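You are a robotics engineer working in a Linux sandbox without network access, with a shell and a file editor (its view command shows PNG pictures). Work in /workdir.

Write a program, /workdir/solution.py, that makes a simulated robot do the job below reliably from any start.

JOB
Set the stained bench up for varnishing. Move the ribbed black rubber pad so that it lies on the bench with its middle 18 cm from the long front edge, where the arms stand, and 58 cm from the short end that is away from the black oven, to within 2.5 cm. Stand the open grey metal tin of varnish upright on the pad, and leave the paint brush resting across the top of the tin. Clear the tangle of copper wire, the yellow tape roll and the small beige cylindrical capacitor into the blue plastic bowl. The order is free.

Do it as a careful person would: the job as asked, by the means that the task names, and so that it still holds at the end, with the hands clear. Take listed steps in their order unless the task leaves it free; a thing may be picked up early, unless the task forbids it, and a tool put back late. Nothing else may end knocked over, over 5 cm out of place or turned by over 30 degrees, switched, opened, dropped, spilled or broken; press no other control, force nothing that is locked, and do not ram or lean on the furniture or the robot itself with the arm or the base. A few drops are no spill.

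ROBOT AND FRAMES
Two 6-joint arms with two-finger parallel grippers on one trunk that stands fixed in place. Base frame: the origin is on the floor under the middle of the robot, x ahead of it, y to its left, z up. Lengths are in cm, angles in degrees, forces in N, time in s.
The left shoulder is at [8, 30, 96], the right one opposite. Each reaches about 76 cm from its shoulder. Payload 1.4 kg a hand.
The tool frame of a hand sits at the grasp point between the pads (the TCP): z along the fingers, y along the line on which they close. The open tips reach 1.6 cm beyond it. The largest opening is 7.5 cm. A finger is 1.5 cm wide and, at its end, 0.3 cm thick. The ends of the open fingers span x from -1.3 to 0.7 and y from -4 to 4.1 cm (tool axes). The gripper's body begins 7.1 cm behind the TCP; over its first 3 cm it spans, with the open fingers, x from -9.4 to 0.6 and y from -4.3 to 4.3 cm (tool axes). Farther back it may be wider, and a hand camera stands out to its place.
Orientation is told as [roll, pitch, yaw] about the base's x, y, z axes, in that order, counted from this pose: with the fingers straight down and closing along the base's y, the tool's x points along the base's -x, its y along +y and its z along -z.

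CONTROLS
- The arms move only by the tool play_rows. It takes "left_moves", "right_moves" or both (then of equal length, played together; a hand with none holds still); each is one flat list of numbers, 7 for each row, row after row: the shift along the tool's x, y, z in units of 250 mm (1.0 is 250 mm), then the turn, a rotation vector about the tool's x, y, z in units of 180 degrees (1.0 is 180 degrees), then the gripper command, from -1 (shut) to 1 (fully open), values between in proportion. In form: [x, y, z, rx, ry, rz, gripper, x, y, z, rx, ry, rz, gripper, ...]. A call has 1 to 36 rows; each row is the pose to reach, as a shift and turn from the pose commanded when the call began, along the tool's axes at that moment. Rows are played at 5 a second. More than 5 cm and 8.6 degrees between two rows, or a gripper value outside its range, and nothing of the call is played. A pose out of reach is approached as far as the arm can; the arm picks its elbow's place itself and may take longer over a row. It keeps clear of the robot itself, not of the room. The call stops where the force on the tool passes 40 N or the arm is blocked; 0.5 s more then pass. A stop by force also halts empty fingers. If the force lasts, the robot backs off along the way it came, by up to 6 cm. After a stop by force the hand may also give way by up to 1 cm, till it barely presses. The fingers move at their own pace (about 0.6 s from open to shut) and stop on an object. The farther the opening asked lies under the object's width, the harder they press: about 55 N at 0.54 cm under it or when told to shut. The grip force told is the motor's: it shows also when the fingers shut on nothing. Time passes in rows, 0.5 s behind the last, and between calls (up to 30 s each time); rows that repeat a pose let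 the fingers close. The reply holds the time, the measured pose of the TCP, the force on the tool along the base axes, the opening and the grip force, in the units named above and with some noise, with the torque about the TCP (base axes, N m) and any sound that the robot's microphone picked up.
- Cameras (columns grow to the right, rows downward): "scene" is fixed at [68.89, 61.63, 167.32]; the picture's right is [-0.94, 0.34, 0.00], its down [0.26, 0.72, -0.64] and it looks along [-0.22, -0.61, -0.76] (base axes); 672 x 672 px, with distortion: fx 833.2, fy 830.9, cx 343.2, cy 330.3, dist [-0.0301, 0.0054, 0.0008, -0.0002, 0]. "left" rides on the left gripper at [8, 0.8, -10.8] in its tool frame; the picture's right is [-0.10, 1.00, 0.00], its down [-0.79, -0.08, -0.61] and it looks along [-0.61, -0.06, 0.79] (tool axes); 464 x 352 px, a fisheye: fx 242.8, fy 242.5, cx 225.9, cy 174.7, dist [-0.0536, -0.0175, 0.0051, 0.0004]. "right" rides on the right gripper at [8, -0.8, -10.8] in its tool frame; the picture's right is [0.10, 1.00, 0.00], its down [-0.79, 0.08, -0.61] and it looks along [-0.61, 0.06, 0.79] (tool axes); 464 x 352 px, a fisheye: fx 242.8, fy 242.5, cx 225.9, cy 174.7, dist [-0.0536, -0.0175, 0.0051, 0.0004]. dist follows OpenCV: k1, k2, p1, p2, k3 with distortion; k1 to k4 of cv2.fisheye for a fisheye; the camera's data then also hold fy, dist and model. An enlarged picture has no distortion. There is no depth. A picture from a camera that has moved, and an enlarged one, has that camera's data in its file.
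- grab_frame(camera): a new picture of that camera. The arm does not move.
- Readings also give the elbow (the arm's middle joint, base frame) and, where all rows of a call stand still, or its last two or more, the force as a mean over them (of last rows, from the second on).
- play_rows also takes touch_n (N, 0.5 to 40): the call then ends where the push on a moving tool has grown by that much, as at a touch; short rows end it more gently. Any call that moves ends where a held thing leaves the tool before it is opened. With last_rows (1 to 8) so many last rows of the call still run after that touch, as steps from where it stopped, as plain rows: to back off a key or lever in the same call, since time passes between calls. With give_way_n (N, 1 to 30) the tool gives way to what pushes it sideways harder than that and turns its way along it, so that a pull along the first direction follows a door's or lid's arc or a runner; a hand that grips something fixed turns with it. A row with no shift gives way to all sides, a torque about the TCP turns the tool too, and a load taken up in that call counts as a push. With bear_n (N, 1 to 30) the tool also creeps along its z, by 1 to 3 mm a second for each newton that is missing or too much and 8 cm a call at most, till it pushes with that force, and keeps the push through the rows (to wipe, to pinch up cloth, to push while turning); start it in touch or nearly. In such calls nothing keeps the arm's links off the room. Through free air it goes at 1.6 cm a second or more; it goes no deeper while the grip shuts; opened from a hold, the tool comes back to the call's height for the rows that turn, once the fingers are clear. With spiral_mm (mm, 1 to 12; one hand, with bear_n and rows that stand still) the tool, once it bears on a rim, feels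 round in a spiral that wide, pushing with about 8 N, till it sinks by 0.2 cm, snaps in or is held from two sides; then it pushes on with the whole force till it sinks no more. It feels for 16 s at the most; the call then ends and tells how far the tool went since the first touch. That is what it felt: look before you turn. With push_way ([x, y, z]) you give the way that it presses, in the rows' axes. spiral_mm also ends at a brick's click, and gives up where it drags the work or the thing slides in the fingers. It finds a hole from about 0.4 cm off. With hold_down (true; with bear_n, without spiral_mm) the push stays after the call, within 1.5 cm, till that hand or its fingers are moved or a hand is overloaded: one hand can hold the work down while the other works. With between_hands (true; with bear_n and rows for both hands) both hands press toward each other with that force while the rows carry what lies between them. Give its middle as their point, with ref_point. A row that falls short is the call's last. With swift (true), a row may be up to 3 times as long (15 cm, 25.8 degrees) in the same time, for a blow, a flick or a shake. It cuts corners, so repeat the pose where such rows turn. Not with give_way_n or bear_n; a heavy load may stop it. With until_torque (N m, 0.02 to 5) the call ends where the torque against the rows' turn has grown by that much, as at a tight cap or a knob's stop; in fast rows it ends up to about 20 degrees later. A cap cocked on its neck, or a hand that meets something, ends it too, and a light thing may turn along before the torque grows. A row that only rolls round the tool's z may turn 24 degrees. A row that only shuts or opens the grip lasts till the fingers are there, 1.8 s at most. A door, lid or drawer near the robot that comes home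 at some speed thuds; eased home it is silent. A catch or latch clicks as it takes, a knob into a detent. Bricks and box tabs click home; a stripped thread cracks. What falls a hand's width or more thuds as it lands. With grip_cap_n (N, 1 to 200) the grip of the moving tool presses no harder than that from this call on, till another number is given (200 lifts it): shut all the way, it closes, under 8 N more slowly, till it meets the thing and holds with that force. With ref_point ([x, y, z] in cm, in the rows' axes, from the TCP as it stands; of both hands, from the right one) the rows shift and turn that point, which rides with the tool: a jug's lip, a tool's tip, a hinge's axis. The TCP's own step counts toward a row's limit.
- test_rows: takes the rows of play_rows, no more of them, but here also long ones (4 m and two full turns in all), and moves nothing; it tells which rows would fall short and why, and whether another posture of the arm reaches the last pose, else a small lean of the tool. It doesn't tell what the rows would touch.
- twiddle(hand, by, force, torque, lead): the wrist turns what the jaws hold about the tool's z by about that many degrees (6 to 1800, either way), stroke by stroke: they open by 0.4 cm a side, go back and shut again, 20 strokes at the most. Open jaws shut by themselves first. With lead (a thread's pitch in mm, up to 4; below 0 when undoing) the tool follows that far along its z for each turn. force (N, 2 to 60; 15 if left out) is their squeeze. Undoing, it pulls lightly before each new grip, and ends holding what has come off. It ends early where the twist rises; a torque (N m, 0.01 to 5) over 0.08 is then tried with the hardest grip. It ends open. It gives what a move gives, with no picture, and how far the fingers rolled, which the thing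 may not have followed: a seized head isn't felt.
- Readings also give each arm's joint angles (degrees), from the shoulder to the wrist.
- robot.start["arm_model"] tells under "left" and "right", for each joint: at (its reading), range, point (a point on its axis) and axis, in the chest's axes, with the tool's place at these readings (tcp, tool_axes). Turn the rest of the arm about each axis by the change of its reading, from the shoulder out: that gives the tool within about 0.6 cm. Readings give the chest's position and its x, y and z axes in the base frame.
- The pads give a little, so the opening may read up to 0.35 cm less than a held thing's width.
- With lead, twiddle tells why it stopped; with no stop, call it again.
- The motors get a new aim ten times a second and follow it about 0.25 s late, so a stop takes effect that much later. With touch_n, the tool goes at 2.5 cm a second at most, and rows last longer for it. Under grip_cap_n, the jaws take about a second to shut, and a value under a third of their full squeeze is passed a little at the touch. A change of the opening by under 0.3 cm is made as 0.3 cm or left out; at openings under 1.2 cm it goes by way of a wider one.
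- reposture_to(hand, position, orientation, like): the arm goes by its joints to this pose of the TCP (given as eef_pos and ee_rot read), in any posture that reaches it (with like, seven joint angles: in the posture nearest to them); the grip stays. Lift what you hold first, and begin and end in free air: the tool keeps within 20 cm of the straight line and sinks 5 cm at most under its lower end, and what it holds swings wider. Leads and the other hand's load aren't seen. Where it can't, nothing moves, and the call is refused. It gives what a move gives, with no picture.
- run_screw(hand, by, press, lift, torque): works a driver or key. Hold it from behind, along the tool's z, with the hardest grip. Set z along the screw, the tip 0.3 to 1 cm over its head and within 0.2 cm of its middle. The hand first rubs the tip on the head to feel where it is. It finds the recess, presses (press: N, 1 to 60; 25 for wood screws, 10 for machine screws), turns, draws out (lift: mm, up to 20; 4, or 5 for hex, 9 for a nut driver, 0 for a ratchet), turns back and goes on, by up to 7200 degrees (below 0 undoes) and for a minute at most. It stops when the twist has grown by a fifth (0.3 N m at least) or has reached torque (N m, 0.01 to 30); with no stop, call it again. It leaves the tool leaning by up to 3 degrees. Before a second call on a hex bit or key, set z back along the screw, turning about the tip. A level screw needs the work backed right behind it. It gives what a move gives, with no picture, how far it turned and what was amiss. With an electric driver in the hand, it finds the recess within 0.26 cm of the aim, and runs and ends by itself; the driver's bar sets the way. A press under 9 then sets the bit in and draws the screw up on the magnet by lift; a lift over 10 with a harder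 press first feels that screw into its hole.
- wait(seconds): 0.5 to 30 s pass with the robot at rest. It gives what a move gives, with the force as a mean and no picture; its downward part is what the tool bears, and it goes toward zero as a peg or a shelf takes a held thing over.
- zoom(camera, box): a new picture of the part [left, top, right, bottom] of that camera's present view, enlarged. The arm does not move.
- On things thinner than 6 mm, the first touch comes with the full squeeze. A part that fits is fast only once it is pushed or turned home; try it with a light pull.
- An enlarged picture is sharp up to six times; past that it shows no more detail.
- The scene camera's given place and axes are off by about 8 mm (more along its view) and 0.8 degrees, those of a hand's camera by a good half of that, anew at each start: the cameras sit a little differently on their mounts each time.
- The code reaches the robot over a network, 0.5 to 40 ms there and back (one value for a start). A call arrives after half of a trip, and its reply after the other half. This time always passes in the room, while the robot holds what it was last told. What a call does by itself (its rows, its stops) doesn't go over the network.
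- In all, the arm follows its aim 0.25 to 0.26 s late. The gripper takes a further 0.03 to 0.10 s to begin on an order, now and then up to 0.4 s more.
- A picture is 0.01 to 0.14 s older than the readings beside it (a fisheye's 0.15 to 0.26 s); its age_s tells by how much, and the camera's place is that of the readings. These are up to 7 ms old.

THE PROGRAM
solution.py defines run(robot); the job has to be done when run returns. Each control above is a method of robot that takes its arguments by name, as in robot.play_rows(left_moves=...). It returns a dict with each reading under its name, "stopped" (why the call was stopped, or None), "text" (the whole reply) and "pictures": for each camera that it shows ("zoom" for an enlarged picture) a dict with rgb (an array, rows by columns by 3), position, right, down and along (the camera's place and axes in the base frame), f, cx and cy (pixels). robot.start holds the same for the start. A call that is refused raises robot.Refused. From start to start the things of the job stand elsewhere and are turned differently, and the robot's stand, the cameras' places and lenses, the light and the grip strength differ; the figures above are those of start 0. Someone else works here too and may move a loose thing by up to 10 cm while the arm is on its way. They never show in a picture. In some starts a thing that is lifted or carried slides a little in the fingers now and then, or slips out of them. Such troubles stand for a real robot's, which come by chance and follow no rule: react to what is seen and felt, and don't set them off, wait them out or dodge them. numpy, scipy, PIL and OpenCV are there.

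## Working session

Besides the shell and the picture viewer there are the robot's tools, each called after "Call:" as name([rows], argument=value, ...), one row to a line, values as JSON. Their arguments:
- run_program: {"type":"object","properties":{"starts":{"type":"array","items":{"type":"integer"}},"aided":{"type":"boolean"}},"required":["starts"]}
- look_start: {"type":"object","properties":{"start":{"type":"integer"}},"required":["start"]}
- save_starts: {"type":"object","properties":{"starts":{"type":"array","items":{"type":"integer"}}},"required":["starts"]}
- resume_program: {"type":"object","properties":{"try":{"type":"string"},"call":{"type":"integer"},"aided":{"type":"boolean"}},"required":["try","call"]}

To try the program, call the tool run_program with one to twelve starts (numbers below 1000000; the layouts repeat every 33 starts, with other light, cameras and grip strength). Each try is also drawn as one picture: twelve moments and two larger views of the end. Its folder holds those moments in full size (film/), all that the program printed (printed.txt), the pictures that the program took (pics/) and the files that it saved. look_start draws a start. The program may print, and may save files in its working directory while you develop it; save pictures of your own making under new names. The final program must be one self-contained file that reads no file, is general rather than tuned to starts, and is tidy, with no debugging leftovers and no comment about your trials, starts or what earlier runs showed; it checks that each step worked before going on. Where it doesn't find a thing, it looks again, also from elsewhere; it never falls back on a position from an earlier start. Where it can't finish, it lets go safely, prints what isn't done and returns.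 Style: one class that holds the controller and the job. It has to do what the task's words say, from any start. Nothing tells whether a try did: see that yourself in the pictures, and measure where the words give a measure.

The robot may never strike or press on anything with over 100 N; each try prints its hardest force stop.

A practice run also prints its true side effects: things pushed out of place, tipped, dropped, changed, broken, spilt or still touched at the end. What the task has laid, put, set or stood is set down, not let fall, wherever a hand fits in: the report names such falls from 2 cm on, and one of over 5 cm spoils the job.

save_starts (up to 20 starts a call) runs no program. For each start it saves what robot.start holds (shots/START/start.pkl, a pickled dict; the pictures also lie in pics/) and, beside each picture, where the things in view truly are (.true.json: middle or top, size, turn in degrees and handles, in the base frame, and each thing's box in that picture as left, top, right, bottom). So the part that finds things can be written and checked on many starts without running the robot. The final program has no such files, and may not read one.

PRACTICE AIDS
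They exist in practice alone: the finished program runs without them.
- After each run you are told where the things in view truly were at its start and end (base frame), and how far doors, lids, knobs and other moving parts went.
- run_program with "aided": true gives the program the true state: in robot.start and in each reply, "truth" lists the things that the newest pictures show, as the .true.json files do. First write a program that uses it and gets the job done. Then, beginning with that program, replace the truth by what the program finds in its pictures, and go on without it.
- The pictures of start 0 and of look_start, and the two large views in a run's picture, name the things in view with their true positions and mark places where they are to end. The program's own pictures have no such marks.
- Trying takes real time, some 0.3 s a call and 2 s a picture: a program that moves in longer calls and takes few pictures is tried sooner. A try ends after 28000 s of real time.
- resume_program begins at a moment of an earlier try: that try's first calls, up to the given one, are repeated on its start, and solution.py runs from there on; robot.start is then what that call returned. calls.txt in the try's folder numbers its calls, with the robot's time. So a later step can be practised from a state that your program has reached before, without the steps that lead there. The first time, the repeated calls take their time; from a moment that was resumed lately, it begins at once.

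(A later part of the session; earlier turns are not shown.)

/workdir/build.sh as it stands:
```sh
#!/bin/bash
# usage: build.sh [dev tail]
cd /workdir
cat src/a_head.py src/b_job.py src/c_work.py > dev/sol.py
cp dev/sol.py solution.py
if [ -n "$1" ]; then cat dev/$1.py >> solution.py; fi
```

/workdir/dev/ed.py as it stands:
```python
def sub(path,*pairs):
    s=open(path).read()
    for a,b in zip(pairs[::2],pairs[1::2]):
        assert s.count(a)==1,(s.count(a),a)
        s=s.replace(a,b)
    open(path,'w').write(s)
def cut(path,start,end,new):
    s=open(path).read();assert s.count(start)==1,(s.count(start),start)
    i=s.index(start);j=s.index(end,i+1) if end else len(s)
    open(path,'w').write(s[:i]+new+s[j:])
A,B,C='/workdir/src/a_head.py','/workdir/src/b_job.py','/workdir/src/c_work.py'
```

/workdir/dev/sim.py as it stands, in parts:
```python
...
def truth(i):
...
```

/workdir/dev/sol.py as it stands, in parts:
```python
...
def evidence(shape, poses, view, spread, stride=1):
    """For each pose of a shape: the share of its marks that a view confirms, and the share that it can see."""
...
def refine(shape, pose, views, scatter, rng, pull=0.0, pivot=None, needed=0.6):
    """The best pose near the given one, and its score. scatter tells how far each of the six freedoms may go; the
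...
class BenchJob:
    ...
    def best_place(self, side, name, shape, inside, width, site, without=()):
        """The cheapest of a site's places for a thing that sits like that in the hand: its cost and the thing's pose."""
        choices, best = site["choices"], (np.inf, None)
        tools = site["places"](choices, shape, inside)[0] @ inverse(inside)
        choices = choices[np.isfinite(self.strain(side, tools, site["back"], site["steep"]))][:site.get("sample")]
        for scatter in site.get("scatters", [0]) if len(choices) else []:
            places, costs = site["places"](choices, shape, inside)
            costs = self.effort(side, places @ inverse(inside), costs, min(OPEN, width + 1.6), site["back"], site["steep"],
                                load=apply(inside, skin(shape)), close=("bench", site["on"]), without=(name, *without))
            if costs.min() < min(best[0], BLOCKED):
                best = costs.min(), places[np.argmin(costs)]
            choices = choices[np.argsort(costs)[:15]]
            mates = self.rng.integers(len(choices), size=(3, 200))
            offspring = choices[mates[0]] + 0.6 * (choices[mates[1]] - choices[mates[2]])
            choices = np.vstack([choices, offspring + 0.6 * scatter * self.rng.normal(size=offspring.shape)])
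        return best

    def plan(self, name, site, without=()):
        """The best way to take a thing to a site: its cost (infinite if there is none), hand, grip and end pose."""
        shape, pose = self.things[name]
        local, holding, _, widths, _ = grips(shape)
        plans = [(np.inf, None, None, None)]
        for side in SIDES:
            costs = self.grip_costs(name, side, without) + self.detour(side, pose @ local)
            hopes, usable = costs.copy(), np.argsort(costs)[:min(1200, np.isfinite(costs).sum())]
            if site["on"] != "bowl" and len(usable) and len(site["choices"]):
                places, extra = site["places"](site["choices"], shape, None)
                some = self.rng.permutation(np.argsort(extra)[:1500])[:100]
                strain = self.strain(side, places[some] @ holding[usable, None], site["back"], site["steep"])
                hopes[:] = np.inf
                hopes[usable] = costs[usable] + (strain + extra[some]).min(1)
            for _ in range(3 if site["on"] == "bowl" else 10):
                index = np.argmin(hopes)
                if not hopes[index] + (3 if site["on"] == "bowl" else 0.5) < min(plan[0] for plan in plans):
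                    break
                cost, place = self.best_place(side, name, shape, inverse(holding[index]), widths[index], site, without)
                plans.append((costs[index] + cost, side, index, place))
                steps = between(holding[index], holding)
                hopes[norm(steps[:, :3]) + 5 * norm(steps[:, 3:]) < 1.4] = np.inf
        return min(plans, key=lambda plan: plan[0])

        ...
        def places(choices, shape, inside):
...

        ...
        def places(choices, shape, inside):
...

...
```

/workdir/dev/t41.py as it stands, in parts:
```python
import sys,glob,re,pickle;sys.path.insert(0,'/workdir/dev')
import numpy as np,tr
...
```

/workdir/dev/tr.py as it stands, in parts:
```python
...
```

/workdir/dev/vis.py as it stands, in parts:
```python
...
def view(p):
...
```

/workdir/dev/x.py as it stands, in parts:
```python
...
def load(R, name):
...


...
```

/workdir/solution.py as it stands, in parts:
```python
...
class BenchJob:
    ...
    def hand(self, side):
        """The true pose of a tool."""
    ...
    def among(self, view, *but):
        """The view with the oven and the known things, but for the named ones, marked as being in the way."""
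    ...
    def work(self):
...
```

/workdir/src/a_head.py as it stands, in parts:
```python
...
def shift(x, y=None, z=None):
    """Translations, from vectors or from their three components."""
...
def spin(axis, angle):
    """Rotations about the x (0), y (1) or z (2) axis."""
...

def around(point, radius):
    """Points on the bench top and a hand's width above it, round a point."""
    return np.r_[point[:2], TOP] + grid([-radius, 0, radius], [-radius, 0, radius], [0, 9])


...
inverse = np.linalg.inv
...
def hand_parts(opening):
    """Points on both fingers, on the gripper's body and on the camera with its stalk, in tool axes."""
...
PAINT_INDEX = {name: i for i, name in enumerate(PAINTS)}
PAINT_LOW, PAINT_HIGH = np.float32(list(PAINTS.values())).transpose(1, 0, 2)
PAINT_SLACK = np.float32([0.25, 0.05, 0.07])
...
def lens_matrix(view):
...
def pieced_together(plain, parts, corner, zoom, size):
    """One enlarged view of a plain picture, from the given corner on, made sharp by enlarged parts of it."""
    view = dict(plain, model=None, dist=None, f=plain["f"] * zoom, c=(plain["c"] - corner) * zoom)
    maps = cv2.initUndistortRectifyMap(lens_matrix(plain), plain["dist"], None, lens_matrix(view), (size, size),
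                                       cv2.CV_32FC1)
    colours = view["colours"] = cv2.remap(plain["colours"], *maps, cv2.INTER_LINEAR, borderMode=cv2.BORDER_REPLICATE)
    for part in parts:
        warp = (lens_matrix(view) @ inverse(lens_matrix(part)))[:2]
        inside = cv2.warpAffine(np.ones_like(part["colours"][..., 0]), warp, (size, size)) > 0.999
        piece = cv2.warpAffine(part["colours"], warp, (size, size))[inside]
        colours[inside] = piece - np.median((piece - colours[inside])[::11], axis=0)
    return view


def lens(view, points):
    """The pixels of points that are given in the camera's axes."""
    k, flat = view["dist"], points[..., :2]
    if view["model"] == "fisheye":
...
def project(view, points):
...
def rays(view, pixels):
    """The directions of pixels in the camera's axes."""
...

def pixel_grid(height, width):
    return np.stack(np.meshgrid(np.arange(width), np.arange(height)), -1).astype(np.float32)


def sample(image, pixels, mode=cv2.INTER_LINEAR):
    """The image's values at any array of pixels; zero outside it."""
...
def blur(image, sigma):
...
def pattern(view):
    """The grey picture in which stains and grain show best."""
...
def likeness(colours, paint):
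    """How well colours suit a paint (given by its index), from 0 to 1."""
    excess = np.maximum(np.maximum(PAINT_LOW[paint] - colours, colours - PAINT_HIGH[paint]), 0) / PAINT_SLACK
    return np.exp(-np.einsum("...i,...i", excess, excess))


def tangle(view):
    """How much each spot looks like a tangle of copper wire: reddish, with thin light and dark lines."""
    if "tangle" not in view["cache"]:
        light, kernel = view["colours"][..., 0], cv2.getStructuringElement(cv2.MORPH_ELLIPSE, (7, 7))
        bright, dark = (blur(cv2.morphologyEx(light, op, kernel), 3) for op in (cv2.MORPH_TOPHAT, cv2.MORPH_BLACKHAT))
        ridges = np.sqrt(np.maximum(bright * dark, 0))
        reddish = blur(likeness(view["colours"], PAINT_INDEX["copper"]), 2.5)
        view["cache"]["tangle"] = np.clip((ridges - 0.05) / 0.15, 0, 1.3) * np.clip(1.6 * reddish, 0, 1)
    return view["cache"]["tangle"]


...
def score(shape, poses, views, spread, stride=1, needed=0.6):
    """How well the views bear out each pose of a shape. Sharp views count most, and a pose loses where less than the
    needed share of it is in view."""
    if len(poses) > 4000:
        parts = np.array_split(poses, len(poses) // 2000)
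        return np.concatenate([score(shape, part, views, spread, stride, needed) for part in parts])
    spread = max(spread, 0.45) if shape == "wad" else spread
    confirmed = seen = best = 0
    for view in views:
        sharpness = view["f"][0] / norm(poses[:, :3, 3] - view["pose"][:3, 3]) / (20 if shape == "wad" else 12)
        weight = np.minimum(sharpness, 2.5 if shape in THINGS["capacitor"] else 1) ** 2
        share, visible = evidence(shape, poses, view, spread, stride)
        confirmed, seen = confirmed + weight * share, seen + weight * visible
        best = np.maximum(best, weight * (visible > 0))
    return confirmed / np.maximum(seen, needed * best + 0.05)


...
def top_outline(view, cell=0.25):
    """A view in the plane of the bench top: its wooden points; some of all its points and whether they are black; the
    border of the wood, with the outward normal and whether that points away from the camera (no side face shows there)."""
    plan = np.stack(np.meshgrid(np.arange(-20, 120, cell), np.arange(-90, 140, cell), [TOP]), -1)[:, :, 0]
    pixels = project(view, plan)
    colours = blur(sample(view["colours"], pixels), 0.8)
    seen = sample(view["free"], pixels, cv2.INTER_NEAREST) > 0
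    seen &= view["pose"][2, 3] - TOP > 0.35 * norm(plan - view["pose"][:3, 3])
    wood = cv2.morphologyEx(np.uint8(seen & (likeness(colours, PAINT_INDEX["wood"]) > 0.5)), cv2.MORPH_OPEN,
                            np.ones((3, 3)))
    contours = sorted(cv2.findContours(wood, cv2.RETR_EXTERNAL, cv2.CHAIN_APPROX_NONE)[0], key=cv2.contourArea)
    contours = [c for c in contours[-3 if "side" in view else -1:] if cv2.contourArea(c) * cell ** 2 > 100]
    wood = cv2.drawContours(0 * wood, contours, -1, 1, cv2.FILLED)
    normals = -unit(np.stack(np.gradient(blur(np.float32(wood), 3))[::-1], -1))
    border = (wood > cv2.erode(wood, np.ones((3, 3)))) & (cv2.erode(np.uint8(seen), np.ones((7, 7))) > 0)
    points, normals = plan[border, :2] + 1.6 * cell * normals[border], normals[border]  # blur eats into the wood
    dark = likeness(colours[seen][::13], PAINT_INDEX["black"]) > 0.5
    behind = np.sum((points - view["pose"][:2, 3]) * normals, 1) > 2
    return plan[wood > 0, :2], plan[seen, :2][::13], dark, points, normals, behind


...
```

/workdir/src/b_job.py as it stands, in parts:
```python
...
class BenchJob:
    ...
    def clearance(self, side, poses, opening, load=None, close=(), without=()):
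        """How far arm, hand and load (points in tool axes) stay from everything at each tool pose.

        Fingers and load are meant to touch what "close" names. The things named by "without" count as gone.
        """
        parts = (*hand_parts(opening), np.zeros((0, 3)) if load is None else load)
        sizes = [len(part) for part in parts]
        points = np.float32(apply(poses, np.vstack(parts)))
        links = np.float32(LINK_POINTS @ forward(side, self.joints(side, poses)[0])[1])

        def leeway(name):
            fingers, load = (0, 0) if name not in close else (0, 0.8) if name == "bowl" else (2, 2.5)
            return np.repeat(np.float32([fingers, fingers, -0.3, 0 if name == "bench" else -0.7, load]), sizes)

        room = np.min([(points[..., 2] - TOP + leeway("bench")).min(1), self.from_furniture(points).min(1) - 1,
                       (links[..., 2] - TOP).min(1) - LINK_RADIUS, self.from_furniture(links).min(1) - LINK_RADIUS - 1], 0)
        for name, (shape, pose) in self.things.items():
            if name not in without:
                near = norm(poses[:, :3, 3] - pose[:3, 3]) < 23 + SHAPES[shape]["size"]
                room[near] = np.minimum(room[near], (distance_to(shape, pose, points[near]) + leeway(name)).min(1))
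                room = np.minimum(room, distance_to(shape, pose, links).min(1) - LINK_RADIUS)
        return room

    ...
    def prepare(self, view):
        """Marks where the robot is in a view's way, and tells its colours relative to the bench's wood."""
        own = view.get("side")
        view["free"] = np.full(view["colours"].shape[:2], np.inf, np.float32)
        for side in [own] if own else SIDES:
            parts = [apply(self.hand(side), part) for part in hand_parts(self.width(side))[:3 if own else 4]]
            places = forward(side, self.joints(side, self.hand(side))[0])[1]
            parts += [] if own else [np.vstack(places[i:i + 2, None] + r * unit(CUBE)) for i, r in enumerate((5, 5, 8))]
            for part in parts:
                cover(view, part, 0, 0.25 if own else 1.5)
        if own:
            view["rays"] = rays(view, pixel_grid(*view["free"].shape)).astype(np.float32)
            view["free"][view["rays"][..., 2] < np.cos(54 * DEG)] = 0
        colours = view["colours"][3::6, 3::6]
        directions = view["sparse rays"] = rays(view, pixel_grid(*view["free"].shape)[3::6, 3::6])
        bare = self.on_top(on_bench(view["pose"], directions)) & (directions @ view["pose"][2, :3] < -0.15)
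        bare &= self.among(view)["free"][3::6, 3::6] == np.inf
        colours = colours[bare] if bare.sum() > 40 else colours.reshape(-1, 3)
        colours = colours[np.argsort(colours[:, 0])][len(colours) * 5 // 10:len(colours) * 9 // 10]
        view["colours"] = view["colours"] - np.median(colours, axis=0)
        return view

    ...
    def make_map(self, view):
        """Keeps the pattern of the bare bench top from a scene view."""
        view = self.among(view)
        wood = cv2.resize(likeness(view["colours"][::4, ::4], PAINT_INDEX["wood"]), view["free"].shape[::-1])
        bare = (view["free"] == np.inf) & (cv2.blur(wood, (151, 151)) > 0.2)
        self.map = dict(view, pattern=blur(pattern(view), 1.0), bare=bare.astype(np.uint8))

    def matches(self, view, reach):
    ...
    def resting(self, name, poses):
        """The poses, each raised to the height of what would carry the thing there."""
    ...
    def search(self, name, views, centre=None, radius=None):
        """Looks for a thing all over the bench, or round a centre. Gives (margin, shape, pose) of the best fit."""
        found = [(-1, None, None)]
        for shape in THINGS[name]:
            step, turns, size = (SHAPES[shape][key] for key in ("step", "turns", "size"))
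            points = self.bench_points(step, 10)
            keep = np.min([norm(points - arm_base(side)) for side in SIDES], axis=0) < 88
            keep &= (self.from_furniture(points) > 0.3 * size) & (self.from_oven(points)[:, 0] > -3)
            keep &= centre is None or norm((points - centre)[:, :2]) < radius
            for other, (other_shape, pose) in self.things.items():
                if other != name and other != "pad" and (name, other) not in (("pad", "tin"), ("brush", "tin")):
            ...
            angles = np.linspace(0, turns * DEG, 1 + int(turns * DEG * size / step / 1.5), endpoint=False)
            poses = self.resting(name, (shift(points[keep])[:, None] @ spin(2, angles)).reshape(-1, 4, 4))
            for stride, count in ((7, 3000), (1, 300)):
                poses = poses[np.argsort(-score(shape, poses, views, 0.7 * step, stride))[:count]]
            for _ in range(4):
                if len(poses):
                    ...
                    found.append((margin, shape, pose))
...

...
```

```bash
cd /workdir; cat > /tmp/e2.py <<'EOF'
import sys; sys.path.insert(0,'/workdir/dev')
from ed import *
sub(A,'''def around(point, radius):''','''def batches(array, size):
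    """An array in equal parts of at most about that size."""
    return np.array_split(array, len(array) // size + 1)


def around(point, radius):''',
'''    maps = cv2.initUndistortRectifyMap(lens_matrix(plain), plain["dist"], None, lens_matrix(view), (size, size),
                                       cv2.CV_32FC1)
    colours = view["colours"] = cv2.remap(plain["colours"], *maps, cv2.INTER_LINEAR, borderMode=cv2.BORDER_REPLICATE)
    for part in parts:
        warp = (lens_matrix(view) @ inverse(lens_matrix(part)))[:2]
        inside = cv2.warpAffine(np.ones_like(part["colours"][..., 0]), warp, (size, size)) > 0.999
        piece = cv2.warpAffine(part["colours"], warp, (size, size))[inside]
        colours[inside] = piece - np.median((piece - colours[inside])[::11], axis=0)
    return view
''','''    maps = cv2.initUndistortRectifyMap(lens_matrix(plain), plain["dist"], None, lens_matrix(view), (size, size),
                                       cv2.CV_16SC2)
    view["colours"] = cv2.remap(plain["colours"], *maps, cv2.INTER_LINEAR, borderMode=cv2.BORDER_REPLICATE)
    for part in parts:
        warp = (lens_matrix(view) @ inverse(lens_matrix(part)))[:2]
        left, top = np.clip(warp[:, 2], 0, size - 1).astype(int)
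        right, bottom = (warp @ [*part["colours"].shape[1::-1], 1]).astype(int) + 1
        window = view["colours"][top:bottom, left:right]
        warp[:, 2] -= left, top
        inside = cv2.warpAffine(np.ones_like(part["colours"][..., 0]), warp, window.shape[1::-1]) > 0.999
        piece = cv2.warpAffine(part["colours"], warp, window.shape[1::-1])[inside]
        window[inside] = piece - np.median((piece - window[inside])[::11], axis=0)
    return view
''',
'''def pixel_grid(height, width):
    return np.stack(np.meshgrid(np.arange(width), np.arange(height)), -1).astype(np.float32)
''','''def pixel_grid(view, step=1):
    rows, columns = (np.arange(step // 2, count, step, np.float32) for count in view["colours"].shape[:2])
    return np.stack(np.meshgrid(columns, rows), -1)
''',
'''    excess = np.maximum(np.maximum(PAINT_LOW[paint] - colours, colours - PAINT_HIGH[paint]), 0) / PAINT_SLACK
    return np.exp(-np.einsum("...i,...i", excess, excess))
''','''    channels = zip(np.moveaxis(colours, -1, 0), PAINT_LOW[paint].T, PAINT_HIGH[paint].T, PAINT_SLACK)
    return np.exp(-sum(((np.clip(value, low, high) - value) / slack) ** 2 for value, low, high, slack in channels))
''',
'''        light, kernel = view["colours"][..., 0], cv2.getStructuringElement(cv2.MORPH_ELLIPSE, (7, 7))
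        bright, dark = (blur(cv2.morphologyEx(light, op, kernel), 3) for op in (cv2.MORPH_TOPHAT, cv2.MORPH_BLACKHAT))
        ridges = np.sqrt(np.maximum(bright * dark, 0))
        reddish = blur(likeness(view["colours"], PAINT_INDEX["copper"]), 2.5)
        view["cache"]["tangle"] = np.clip((ridges - 0.05) / 0.15, 0, 1.3) * np.clip(1.6 * reddish, 0, 1)
''','''        light, kernel = view["colours"][..., 0], cv2.getStructuringElement(cv2.MORPH_ELLIPSE, (7, 7))
        ridges = blur(cv2.morphologyEx(light, cv2.MORPH_TOPHAT, kernel), 3)
        ridges *= blur(cv2.morphologyEx(light, cv2.MORPH_BLACKHAT, kernel), 3)
        ridges = np.clip((np.sqrt(np.abs(ridges)) - 0.05) / 0.15, 0, 1.3)
        reddish = np.vstack([likeness(strip, PAINT_INDEX["copper"]) for strip in batches(view["colours"], 100)])
        view["cache"]["tangle"] = ridges * np.clip(1.6 * blur(reddish, 2.5), 0, 1)
''',
'''    if len(poses) > 4000:
        parts = np.array_split(poses, len(poses) // 2000)
        return np.concatenate([score(shape, part, views, spread, stride, needed) for part in parts])
''','''    if len(poses) > 500 * stride:
        return np.concatenate([score(shape, part, views, spread, stride, needed) for part in batches(poses, 400 * stride)])
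''',
'''    pixels = project(view, plan)
    colours = blur(sample(view["colours"], pixels), 0.8)
''','''    pixels = np.vstack([np.float32(project(view, strip)) for strip in batches(plan, 50)])
    colours = blur(sample(view["colours"], pixels), 0.8)
''')
sub(B,'''        parts = (*hand_parts(opening), np.zeros((0, 3)) if load is None else load)
''','''        if len(poses) > 400:
            return np.concatenate([self.clearance(side, part, opening, load, close, without) for part in batches(poses, 300)])
        parts = (*hand_parts(opening), np.zeros((0, 3)) if load is None else load)
''',
'''rays(view, pixel_grid(*view["free"].shape)).astype''','''rays(view, pixel_grid(view)).astype''',
'''rays(view, pixel_grid(*view["free"].shape)[3::6, 3::6])''','''rays(view, pixel_grid(view, 6))''',
'''        view["colours"] = view["colours"] - np.median(colours, axis=0)
''','''        view["colours"] -= np.median(colours, axis=0)
''',
'''        self.map = dict(view, pattern=blur(pattern(view), 1.0), bare=bare.astype(np.uint8))
''','''        self.map = {key: view[key] for key in ("pose", "model", "dist", "f", "c")}
        self.map.update(pattern=blur(pattern(view), 1.0), bare=np.uint8(bare))
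''',
'''            poses = self.resting(name, (shift(points[keep])[:, None] @ spin(2, angles)).reshape(-1, 4, 4))
            for stride, count in ((7, 3000), (1, 300)):
                poses = poses[np.argsort(-score(shape, poses, views, 0.7 * step, stride))[:count]]
''','''            poses = np.zeros((0, 4, 4))
            ratings = np.zeros(0)
            for part in batches(points[keep], 20000 // len(angles)):
                more = self.resting(name, (shift(part)[:, None] @ spin(2, angles)).reshape(-1, 4, 4))
                ratings = np.r_[ratings, score(shape, more, views, 0.7 * step, 7)]
                best = np.argsort(-ratings)[:3000]
                poses, ratings = np.concatenate([poses, more])[best], ratings[best]
            poses = poses[np.argsort(-score(shape, poses, views, 0.7 * step))[:300]]
''')
sub(C,'''        choices, best = site["choices"], (np.inf, None)
        tools = site["places"](choices, shape, inside)[0] @ inverse(inside)
        choices = choices[np.isfinite(self.strain(side, tools, site["back"], site["steep"]))][:site.get("sample")]
''','''        choices, best = site["choices"][:0], (np.inf, None)
        for part in batches(site["choices"], 2000):
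            if len(part) and len(choices) < site.get("sample", np.inf):
                tools = site["places"](part, shape, inside)[0] @ inverse(inside)
                choices = np.vstack([choices, part[np.isfinite(self.strain(side, tools, site["back"], site["steep"]))]])
        choices = choices[:site.get("sample")]
''',
'''                strain = self.strain(side, places[some] @ holding[usable, None], site["back"], site["steep"])
                hopes[:] = np.inf
                hopes[usable] = costs[usable] + (strain + extra[some]).min(1)
''','''                hopes[:] = np.inf
                for part in batches(usable, 100):
                    strain = self.strain(side, places[some] @ holding[part, None], site["back"], site["steep"])
                    hopes[part] = costs[part] + (strain + extra[some]).min(1)
''')
EOF
python3 /tmp/e2.py && ./build.sh rec && cd dev && OMP_NUM_THREADS=1 timeout 570 python3 mem.py 031_start219
```

```text
rss after import 91
diverged at 67
make_map         own   69 total  232 cpu 0.2
survey           own  220 total  232 cpu 48.0
top_outline      own   44 total  225 cpu 3.7
fit_bench        own   59 total  225 cpu 4.4
among            own   33 total  223 cpu 1.0
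find_all         own   86 total  223 cpu 34.7
search           own   70 total  208 cpu 31.1
score            own   66 total  205 cpu 56.6
greenish         own   33 total  204 cpu 0.1
fit              own    7 total  201 cpu 11.1
tangle           own   65 total  197 cpu 0.3
vantages         own   25 total  186 cpu 0.7
register         own   16 total  182 cpu 2.5
hand_look        own   21 total  182 cpu 2.9
prepare          own   35 total  177 cpu 0.4
adjust           own    6 total  171 cpu 0.6
scene_look       own  152 total  171 cpu 0.7
pieced_together  own   97 total  171 cpu 0.5
clearance        own    7 total  170 cpu 24.5
best_route       own    6 total  166 cpu 4.4
track            own    5 total   58 cpu 0.8
best_place       own   13 total   54 cpu 11.6
plan             own   15 total   54 cpu 12.5
grip_costs       own    8 total   49 cpu 3.2
strain           own    4 total   46 cpu 0.6
calls 67 held now 36 rss 252 maxrss 346 cpu 66
```

```bash
cd /workdir; grep -n "PLAN pad" runs/031_start224/out.txt | tail -1; awk '/PLAN pad/{n=NR} {a[NR]=$0} END{for(i=n;i<=NR;i++) print a[i]}' runs/031_start224/out.txt | cut -c1-190
```

```text
86:#126 PLAN pad bench () 2.9 right at [-3.72  0.    1.79] lean 46 q [26. 53. 48. 35. 19. 26.] spare 2.3 0.1s
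#126 PLAN pad bench () 2.9 right at [-3.72  0.    1.79] lean 46 q [26. 53. 48. 35. 19. 26.] spare 2.3 0.1s
#130 look right cam [ 47.  -8. 102.] 19/19  err [-0.07 -0.93 -0.92] [-5.75  2.47  3.84]
#130 track pad 0.17 0.28 terr [-0.12 -0.14  0.  ]
     settle [-0.05  0.09  0.15] -> [-0.05  0.09  0.15] 0.8 deg 0 trim [0.  0.  0.3] F [9.6, 5.6, 3.6] w 7.49
#133 look right cam [48. -8. 97.] 17/17  err [-0.14 -0.87 -0.9 ] [-5.96  2.7   3.92]
#133 track pad 0.24 0.23 terr [ 0.06 -0.24  0.  ]
     settle [ 0.12 -0.14 -0.49] -> [ 0.11  0.01 -0.14] 0.1 deg 2 trim [ 0.11 -0.13 -0.32] F [-6.4, -3.7, -1.7] w 7.49
     settle [ 0.16  0.14 -0.24] -> [-0.02  0.04  0.08] 0.3 deg 1 trim [ 0.26 -0.01 -0.54] F [-6.6, -2.8, -0.2] w 7.49
     settle [0.22 0.24 1.36] -> [-0.07 -0.08  0.25] 0.2 deg 3 trim [0.44 0.26 2.43] F [-0.6, -0.8, -3.3] w 5.38
#145 look right cam [50. -8. 96.] 12/12  err [-0.13 -0.86 -1.05] [-6.04  2.76  3.95]
#145 fit_held 0 [0. 0. 0.] [0. 0. 0.]
#145 place 1.3 [52.46 -7.68 90.72] lean 46 tilt 0 low 90.4 room 2.1
#149 look right cam [35. -9. 97.] 45/45  err [-0.04 -1.01 -0.83] [-6.34  2.47  3.72]
#150 fit_held 0 [0. 0. 0.] [0. 0. 0.]
     settle [ 0.39  0.34 -1.16] -> [-0.05 -0.05 -0.17] 0.2 deg 4 trim [0.34 0.33 0.37] F [-4.0, -1.5, -1.3] w 5.38
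     settle [-0.03 -0.06 -0.38] -> [-0.02 -0.1  -0.28] 0.5 deg 3 trim [ 0.18  0.15 -0.56] F [0.3, 1.2, 5.1] w 5.38
#163 look right cam [33. -8. 98.] 46/47  err [-0.01 -1.01 -0.76] [-6.46  2.3   3.74]
#163 track pad 0.28 0.25 terr [-0.21 -0.12  0.  ]
#163 PLAN tin pad () 3.4 left at [-2.87 -3.27  7.15] lean 54 q [-15.  48.  52.  30.  20.  13.] spare 2.9 0.1s
#168 look left cam [ 53.  22. 104.] 12/12  err [-0.33  0.1   0.71] [ 1.12 -2.83 -1.21]
#168 track tin 0.32 0.18 terr [ 0.27 -0.41  0.  ]
     settle [ 0.22 -0.32 -0.73] -> [-0.11  0.    0.37] 0.2 deg 2 trim [ 0.11 -0.31 -0.91] F [-0.4, 0.8, 1.0] w 3.59
#173 look left cam [ 54.  20. 100.] 13/13  err [-0.47  0.18  0.81] [ 0.93 -2.63 -1.48]
#173 track tin 0.85 -0.02 terr [-0.41  0.1   0.  ]
     settle [-0.05  0.13  1.27] -> [-0.04 -0.01 -0.13] 0.2 deg 2 trim [-0.   -0.13  1.11] F [9.2, -1.8, 1.0] w 3.59
     settle [ 0.13 -0.09 -2.05] -> [-0.08  0.07 -0.08] 0.2 deg 4 trim [ 0.17 -0.11 -0.14] F [-6.1, 2.0, -2.1] w 3.59
     settle [ 0.29 -0.07  0.95] -> [-0.    0.11  0.19] 0.1 deg 3 trim [ 0.45 -0.07  2.28] F [10.2, -1.7, -0.1] w 0.55
     by things [0. 0. 0.]
#188 look left cam [55. 20. 99.] 0/0 NOT REGISTERED err [-0.47  0.18  0.81] [ 0.93 -2.63 -1.48]
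#188 fit_held 0 [0. 0. 0.] [0. 0. 0.]
#188 place 1.7 [52.39 -7.33 95.05] lean 54 tilt 0 low 91.4 room 5.9
     by things [0. 0. 0.]
#193 look left cam [ 40.  -1. 103.] 0/0 NOT REGISTERED err [-0.47  0.18  0.81] [ 0.93 -2.63 -1.48]
#194 fit_held 0 [0. 0. 0.] [0. 0. 0.]
     settle [ 0.43 -0.32 -0.71] -> [ 0.05  0.07 -0.12] 0.1 deg 2 trim [ 0.54 -0.39  1.2 ] F [0.9, -1.2, -1.0] w 0.55
     settle [ 0.05  0.1  -0.65] -> [-0.16  0.17 -0.48] 1.1 deg 3 trim [ 0.29 -0.   -0.28] F [2.2, -1.9, 3.2] w 0.55
     by things [-0.06  0.06 -0.65]
#205 look left cam [ 39.   1. 103.] 0/0 NOT REGISTERED err [-0.53  0.24  0.17] [ 0.93 -2.63 -1.48]
#205 track tin 0.00 0.28 terr [-0.35  0.61  0.  ]
#205 PLAN brush tin () 4.3 left at [3.91 0.14 1.79] lean 46 q [ 7. 44. 64. 61. 45. 69.] spare 4.8 0.2s
#209 look left cam [ 51.  43. 100.] 107/109  err [0.18 0.3  0.29] [ 0.54 -3.52 -1.78]
#209 track brush 0.19 0.21 terr [ 0.26 -0.68  0.1 ]
     settle [-0.07 -0.25  0.21] -> [-0.07 -0.25  0.21] 0.6 deg 0 trim [0.  0.  0.3] F [6.5, 2.4, 0.6] w 7.49
#212 look left cam [51. 42. 96.] 125/132  err [0.19 0.32 0.2 ] [ 0.52 -3.53 -1.59]
#212 track brush 0.22 0.18 terr [ 0.27 -0.88  0.1 ]
     settle [ 0.03 -0.16 -0.06] -> [ 0.03 -0.16 -0.06] 0.5 deg 0 trim [0.  0.  0.3] F [8.0, 1.3, 1.1] w 7.49
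     settle [ 0.05 -0.02 -0.2 ] -> [-0.    0.02  0.07] 0.1 deg 3 trim [-0.13 -0.01  0.01] F [-7.6, -1.2, -1.8] w 7.49
     settle [0.28 0.11 0.33] -> [0.28 0.11 0.33] 1.2 deg 0 trim [-0.13 -0.01  0.01] F [-2.8, -1.1, -2.7] w 5.22
#221 look left cam [52. 40. 96.] 64/73  err [0.88 0.38 0.19] [ 0.87 -3.2   0.91]
#221 fit_held 1.8400401706172824 [-0.57  0.01 -0.6 ] [1.08 5.17 1.02]
#221 place 1.9 [ 53.31  -8.22 100.01] lean 51 tilt 0 low 99.2 room 0.1
#227 look left cam [ 43.   5. 103.] 18/18  err [-0.32 -0.07  0.46] [ 0.47 -2.98 -1.47]
#228 fit_held 0 [0. 0. 0.] [0. 0. 0.]
#228 track tin 0.89 0.24 terr [-0.07  0.02  0.  ]
     settle [ 0.4  -0.51 -0.22] -> [-0.08  0.07 -0.14] 0.2 deg 7 trim [-0.35 -0.13 -1.04] F [-10.6, 7.0, -3.7] w 5.22
     settle [-0.57  0.41 -1.41] -> [-0.25  0.21 -1.31] 1.1 deg 3 trim [-1.64  0.8  -2.5 ] F [1.6, -1.0, 2.6] w 5.17
#241 Setback: the brush does not come down
#241 place 3.2 [45.88 18.46 91.11] lean 46 tilt 0 low 90.3 room 2.0
#247 look left cam [37. 32. 97.] 28/49  err [-0.22  0.21  0.72] [ 1.   -4.67 -1.32]
     settle [ 0.12 -0.2  -0.08] -> [-0.14  0.05 -0.09] 0.2 deg 5 trim [ 0.53 -0.21  0.74] F [-3.1, 0.7, -2.7] w 5.05
     settle [-0.43  0.09 -0.96] -> [-0.58  0.16 -0.52] 1.5 deg 3 trim [-0.95  0.06 -1.33] F [-2.5, 0.5, 3.6] w 5.04
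#262 look left cam [35. 33. 98.] 35/47  err [ 0.71 -0.29  0.32] [ 1.38 -3.39  0.31]
#262 track brush 1.48 0.21 terr [ 1.12 -0.11  0.  ]
#265 INSPECT
     by things [ 0.18  1.17 -0.13]
#279 look right cam [ 58. -22. 120.] 11/11 NOT REGISTERED err [ 0.17  0.17 -0.89] [-6.46  2.3   3.74]
#279 in bowl {'wad', 'capacitor', 'tape'}
goal err [-0.32  0.34  0.  ] length 94.5
   bowl [-0.07 -0.42  0.  ] 
   tape cleared
   tin [-0.06 -0.23  0.  ] 
   pad [-0.04  0.06  0.  ] 180
   brush [ 0.48 -0.4   0.  ] 360
   wad cleared
   capacitor cleared
#279 PLAN brush tin () 3.3 left at [ 3.92 -0.    1.79] lean 46 q [ -4.   7. 120.  20.  32.  33.] spare 16.6 0.6s
#285 look left cam [ 34.  34. 100.] 73/74  err [-0.08  0.24  0.41] [ 0.83 -3.58 -1.29]
#285 track brush 0.21 0.22 terr [ 0.39 -0.26  0.  ]
     settle [ 0.01 -0.01 -0.7 ] -> [ 0.   -0.01 -0.1 ] 0.3 deg 1 trim [ 0.01 -0.01 -0.33] F [0.3, 1.3, 0.0] w 7.5
#289 look left cam [36. 32. 97.] 69/78  err [-0.07  0.23  0.44] [ 0.68 -3.55 -1.59]
#289 track brush 0.15 0.20 terr [ 0.45 -0.34  0.  ]
     settle [-0.09 -0.01 -0.06] -> [-0.09 -0.01 -0.06] 0.2 deg 0 trim [ 0.01 -0.01 -0.33] F [0.5, 0.6, 1.7] w 7.5
     settle [-0.23  0.05 -0.09] -> [-0.03  0.05  0.13] 0.1 deg 1 trim [-0.2   0.03 -0.41] F [2.4, 1.8, 2.3] w 7.5
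     settle [ 0.67 -0.08  1.49] -> [ 0.08 -0.04  0.02] 0.2 deg 1 trim [ 0.41 -0.04  0.93] F [0.2, -0.2, -2.2] w 5.02
#297 look left cam [36. 31. 96.] 62/68  err [-0.14  0.    0.38] [ 0.95 -3.42 -1.75]
#297 fit_held 0 [0. 0. 0.] [0. 0. 0.]
#297 place 7.2 [ 53.38  -9.26 100.01] lean 46 tilt 0 low 99.2 room 0.5
#303 look left cam [ 42.   3. 105.] 23/24  err [-0.36 -0.27  0.36] [ 0.47 -2.84 -1.73]
#304 fit_held 0 [0. 0. 0.] [0. 0. 0.]
#304 track tin 0.13 0.20 terr [ 0.06 -0.18  0.  ]
     settle [0.08 0.1  1.02] -> [ 0.01 -0.07  0.01] 0.1 deg 2 trim [0.13 0.06 1.62] F [-1.8, 1.3, -3.3] w 5.02
     settle [ 0.02 -0.03 -0.53] -> [ 0.06 -0.07 -0.45] 0.4 deg 3 trim [ 0.24 -0.14  0.25] F [-5.3, 3.0, -1.3] w 5.02
#315 look left cam [ 41.   4. 108.] 22/22  err [-0.56 -0.47  0.4 ] [ 0.51 -2.76 -1.97]
#315 track brush 0.40 0.20 terr [ 0.23 -0.33  0.3 ]
#315 INSPECT
#326 search tin 0.02 tin [51.43 -7.65 91.4 ] 0.4s
goal err [-0.32  0.34  0.  ] length 94.5
   bowl [-0.07 -0.42  0.  ] 
   tape cleared
   tin [-0.17  1.27  0.  ] 
   pad [-0.04  0.07  0.  ] 180
   brush [ 0.18 -0.32  0.3 ] 1
   wad cleared
   capacitor cleared
The bench is set up for varnishing.
cpu 112 calls 327
```

```bash
cd /workdir/dev; cat lg.py; python3 t41.py 031
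```

```text
import sys,pickle,numpy as np
sys.path.insert(0,'/workdir/dev')
import tr
np.set_printoptions(precision=2, suppress=True, linewidth=200)
L=pickle.load(open(sys.argv[1]+'/log.pkl','rb'))
a,b=int(sys.argv[2]),int(sys.argv[3])
T={}
for i,(n,k,r) in enumerate(L):
    P=tr.poses(r.get('truth',[]));ch=''
    for x,p in P.items():
        if x in T and np.abs(T[x]-p).max()>0.05: ch+=' %s->%s'%(x,p[:3,3])
        T[x]=p
    if a<=i<=b:
        side='left' if 'left_moves' in k else 'right' if 'right_moves' in k else None
        s=''
        if side: s='%s n=%d %s %s F%s w%.2f g%.0f %s'%(side,len(k[side+'_moves'])//7,r[side+'_eef_pos'],r[side+'_ee_rot'],r[side+'_ft_force'],r[side+'_gripper_width'],r[side+'_grasp_force'],r['stopped'] or '')
        print(i,n,r.get('t',''),s,k.get('camera',''),ch,[r[x] for x in r if 'sound' in x or 'heard' in x] or '')
031_start219 local goal err -0.10 -0.27  scale -1.31% -> -0.76  rest  0.49  yaw 0.37 [ 41.  65. 159.]
031_start220 local goal err -0.20  0.09  scale -0.57% -> -0.33  rest  0.42  yaw 0.61 [ 56.  49. 173.]
031_start222 local goal err -0.26  0.53  scale  1.52% ->  0.88  rest -0.35  yaw 0.28 [ 57.  65. 180.]
031_start223 local goal err -0.34  0.34  scale -0.15% -> -0.09  rest  0.43  yaw 0.11 [ 61. 114. 230.]
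031_start224 local goal err -0.33  0.59  scale  0.01% ->  0.00  rest  0.59  yaw -0.33 [ 43.  67. 164.]Traceback (most recent call last):
  File "/workdir/dev/t41.py", line 10, in <module>
    L=pickle.load(open(d+'/log.pkl','rb'));T={}
                  ~~~~^^^^^^^^^^^^^^^^^^^
FileNotFoundError: [Errno 2] No such file or directory: '/workdir/runs/031_start225/log.pkl'
```

```bash
cd /workdir/dev; cat tr.py; cat > t45.py <<'EOF'
"""replays logged runs with their own code; caches the scene view while the tin is held over the pad"""
import sys,os,pickle,glob,importlib.util,numpy as np,io,contextlib
sys.path.insert(0,'/workdir/dev')
import tr
np.set_printoptions(precision=2,suppress=True,linewidth=200)
class End(BaseException): pass
def go(d):
    name=os.path.basename(d)
    if not os.path.exists(d+'/log.pkl'): return
    sp=importlib.util.spec_from_file_location('m',d+'/solution.py');m=importlib.util.module_from_spec(sp);sp.loader.exec_module(m)
    L=pickle.load(open(d+'/log.pkl','rb'));out=[];caps=[]
    class R:
        Refused=ZeroDivisionError
        def __init__(s): s.i=0;s.start=L[0][2];s.truth=tr.poses(s.start['truth'])
        def __getattr__(s,n):
            def call(**k):
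                s.i+=1
                if s.i>=len(L) or L[s.i][0]!=n: out.append('diverged %d'%s.i);raise End
                s.truth.update(tr.poses(L[s.i][2].get('truth',[])));return L[s.i][2]
            return call
    class J(m.BenchJob):
        def unchanged(s,views,n,place):
            if s.held and s.held[1] in('tin','brush','pad'):
                side,nm,sh,ins=s.held
                caps.append(dict(i=s.robot.i,name=nm,views=[s.among(v,nm) for v in views],est=s.hand(side)@ins,hand=s.hand(side),inside=ins,truth=dict(s.robot.truth),things=dict(s.things),fresh=nm in tr.poses(L[s.robot.i][2].get('truth',[]))))
                for v in caps[-1]['views']:
                    for k in('rays','sparse rays'): v.pop(k,0)
            return super().unchanged(views,n,place)
    try:
        with contextlib.redirect_stdout(io.StringIO()): J(R()).work()
    except End: pass
    pickle.dump(caps,open('/tmp/held_%s.pkl'%name,'wb'));print(name,len(caps),out,flush=True)
if __name__=='__main__':
    from multiprocessing import Pool
    with Pool(2,maxtasksperchild=1) as p: p.map(go,[d for a in sys.argv[1:] for d in sorted(glob.glob('/workdir/runs/%s*'%a))],1)
EOF
OMP_NUM_THREADS=1 nohup python3 t45.py 031 026 025 > /tmp/t45.out 2>&1 &
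sleep 575; cat /tmp/t45.out
```

```text
import numpy as np
NAMES={'copper wire wad':'wad','yellow tape roll':'tape','spent capacitor':'capacitor','rubber pad':'pad','varnish tin':'tin','paint brush':'brush','blue fan canopy':'bowl','canopy blue':'bowl'}
def mk(x,y,z,a):
    T=np.eye(4);T[:3,3]=x,y,z;T[:2,:2]=[[np.cos(a),-np.sin(a)],[np.sin(a),np.cos(a)]];return T
def poses(things):
    out={}
    for t in things:
        if t['name']=='varnishing bench top':
            a=np.radians(t['yaw']+90);R=np.array([[np.cos(a),-np.sin(a)],[np.sin(a),np.cos(a)]])
            out['bench']=mk(*(np.array(t['top'][:2])+R@[-32.5,75]),90,a)
        n=NAMES.get(t['name'])
        if n:
            c=t.get('centre',t.get('top'));z=t['foot_top_z'][0] if 'foot_top_z' in t else 90
            out[n]=mk(c[0],c[1],z,np.radians(t.get('yaw',0)))
    return out
031_start220 3 []
031_start219 3 []
031_start222 3 []
031_start223 5 []
031_start224 5 []
031_start226 3 []
031_start227 3 []
026_start200 4 []
026_start205 3 []
```

```bash
cd /workdir/dev; cat > t46.py <<'EOF'
import sys,glob,pickle,numpy as np
sys.path.insert(0,'/workdir/dev')
import sol
from sol import *
np.set_printoptions(precision=2,suppress=True,linewidth=200)
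rng=np.random.default_rng(0);nm=sys.argv[1];E=[]
for f in sorted(glob.glob('/tmp/held_*.pkl')):
    for c in pickle.load(open(f,'rb')):
        if c['name']!=nm: continue
        on={'tin':'pad','brush':'tin','pad':'pad'}[nm]
        bias=(c['things'][on][1]-c['truth'][on])[:2,3] if on in c['things'] else np.zeros(2)
        e0=(c['est']-c['truth'][nm])[:2,3]-bias
        P,r=refine(nm,c['est'],c['views'][1:],[.7,.7,.2,0,0,0],rng,0.005)
        e1=(P-c['truth'][nm])[:2,3]-bias
        vis=evidence(nm,P[None],c['views'][1],.14)[1][0]
        print(f[10:-4],c['i'],'reg' if 'links' in c['views'][0] else '---',c['fresh'],'before',e0,'after',e1,'%.2f vis %.2f'%(r,vis),'dz %.2f'%(c['est'][2,3]-c['truth'][nm][2,3]))
        E.append(np.r_[e0,e1])
print(np.sqrt(np.mean(np.square(E),0)))
EOF
sleep 500; cat /tmp/t45.out | wc -l; OMP_NUM_THREADS=1 python3 t46.py tin
```

```text
15
026_start200 211 reg True before [-0.47 -0.09] after [0.12 0.43] 0.38 vis 0.46 dz 0.01
026_start200 296 reg True before [0.2  0.02] after [0.57 1.08] 0.50 vis 0.47 dz -0.02
026_start205 221 reg True before [-0.61  0.38] after [-0.16  0.25] 0.67 vis 0.55 dz 0.24
026_start213 234 --- True before [ 0.27 -0.77] after [0.26 0.01] 0.76 vis 0.85 dz 0.27
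026_start214 230 reg True before [0.33 0.1 ] after [0.27 0.02] 0.72 vis 0.62 dz 0.28
026_start216 356 reg True before [-0.22 -0.03] after [0.32 0.08] 0.69 vis 0.55 dz 0.15
026_start217 211 reg True before [-5.26 -2.99] after [-5.47 -3.56] 0.76 vis 0.82 dz -0.02
026_start217 216 --- True before [0.08 0.11] after [-0.27 -0.63] 0.68 vis 0.82 dz -0.29
026_start217 301 reg True before [0.   0.25] after [-0.06 -0.07] 0.72 vis 0.75 dz 0.12
026_start218 198 reg True before [-0.4  -0.29] after [-0.04 -0.03] 0.75 vis 0.58 dz 0.14
026_start263 254 reg True before [-0.52  0.14] after [-0.19 -0.16] 0.79 vis 0.83 dz 0.02
031_start219 186 reg True before [-0.38  0.49] after [-0.32  0.17] 0.80 vis 0.78 dz -0.01
031_start220 208 reg True before [ 0.01 -0.21] after [ 0.4  -0.12] 0.52 vis 0.40 dz 0.12
031_start222 195 reg True before [-0.22  0.05] after [0.25 0.17] 0.48 vis 0.48 dz 0.44
031_start223 236 reg True before [-0.06 -0.1 ] after [0.33 0.19] 0.66 vis 0.50 dz 0.24
031_start224 194 --- True before [0.07 0.7 ] after [0.38 0.11] 0.74 vis 0.79 dz 0.35
031_start226 207 reg True before [-0.15 -0.4 ] after [-0.08 -0.18] 0.81 vis 0.68 dz 0.34
031_start227 199 reg True before [-0.05 -0.33] after [ 0.11 -0.07] 0.64 vis 0.57 dz 0.26
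[1.27 0.78 1.32 0.9 ]
```

```bash
pkill -f t45.py; rm -rf /tmp/held_* /tmp/cap_* /tmp/split_*; cd /workdir; ./build.sh rec; free -m
```

```text
               total        used        free      shared  buff/cache   available
Mem:            3984         415        3307          13         488        3569
Swap:              0           0           0
```

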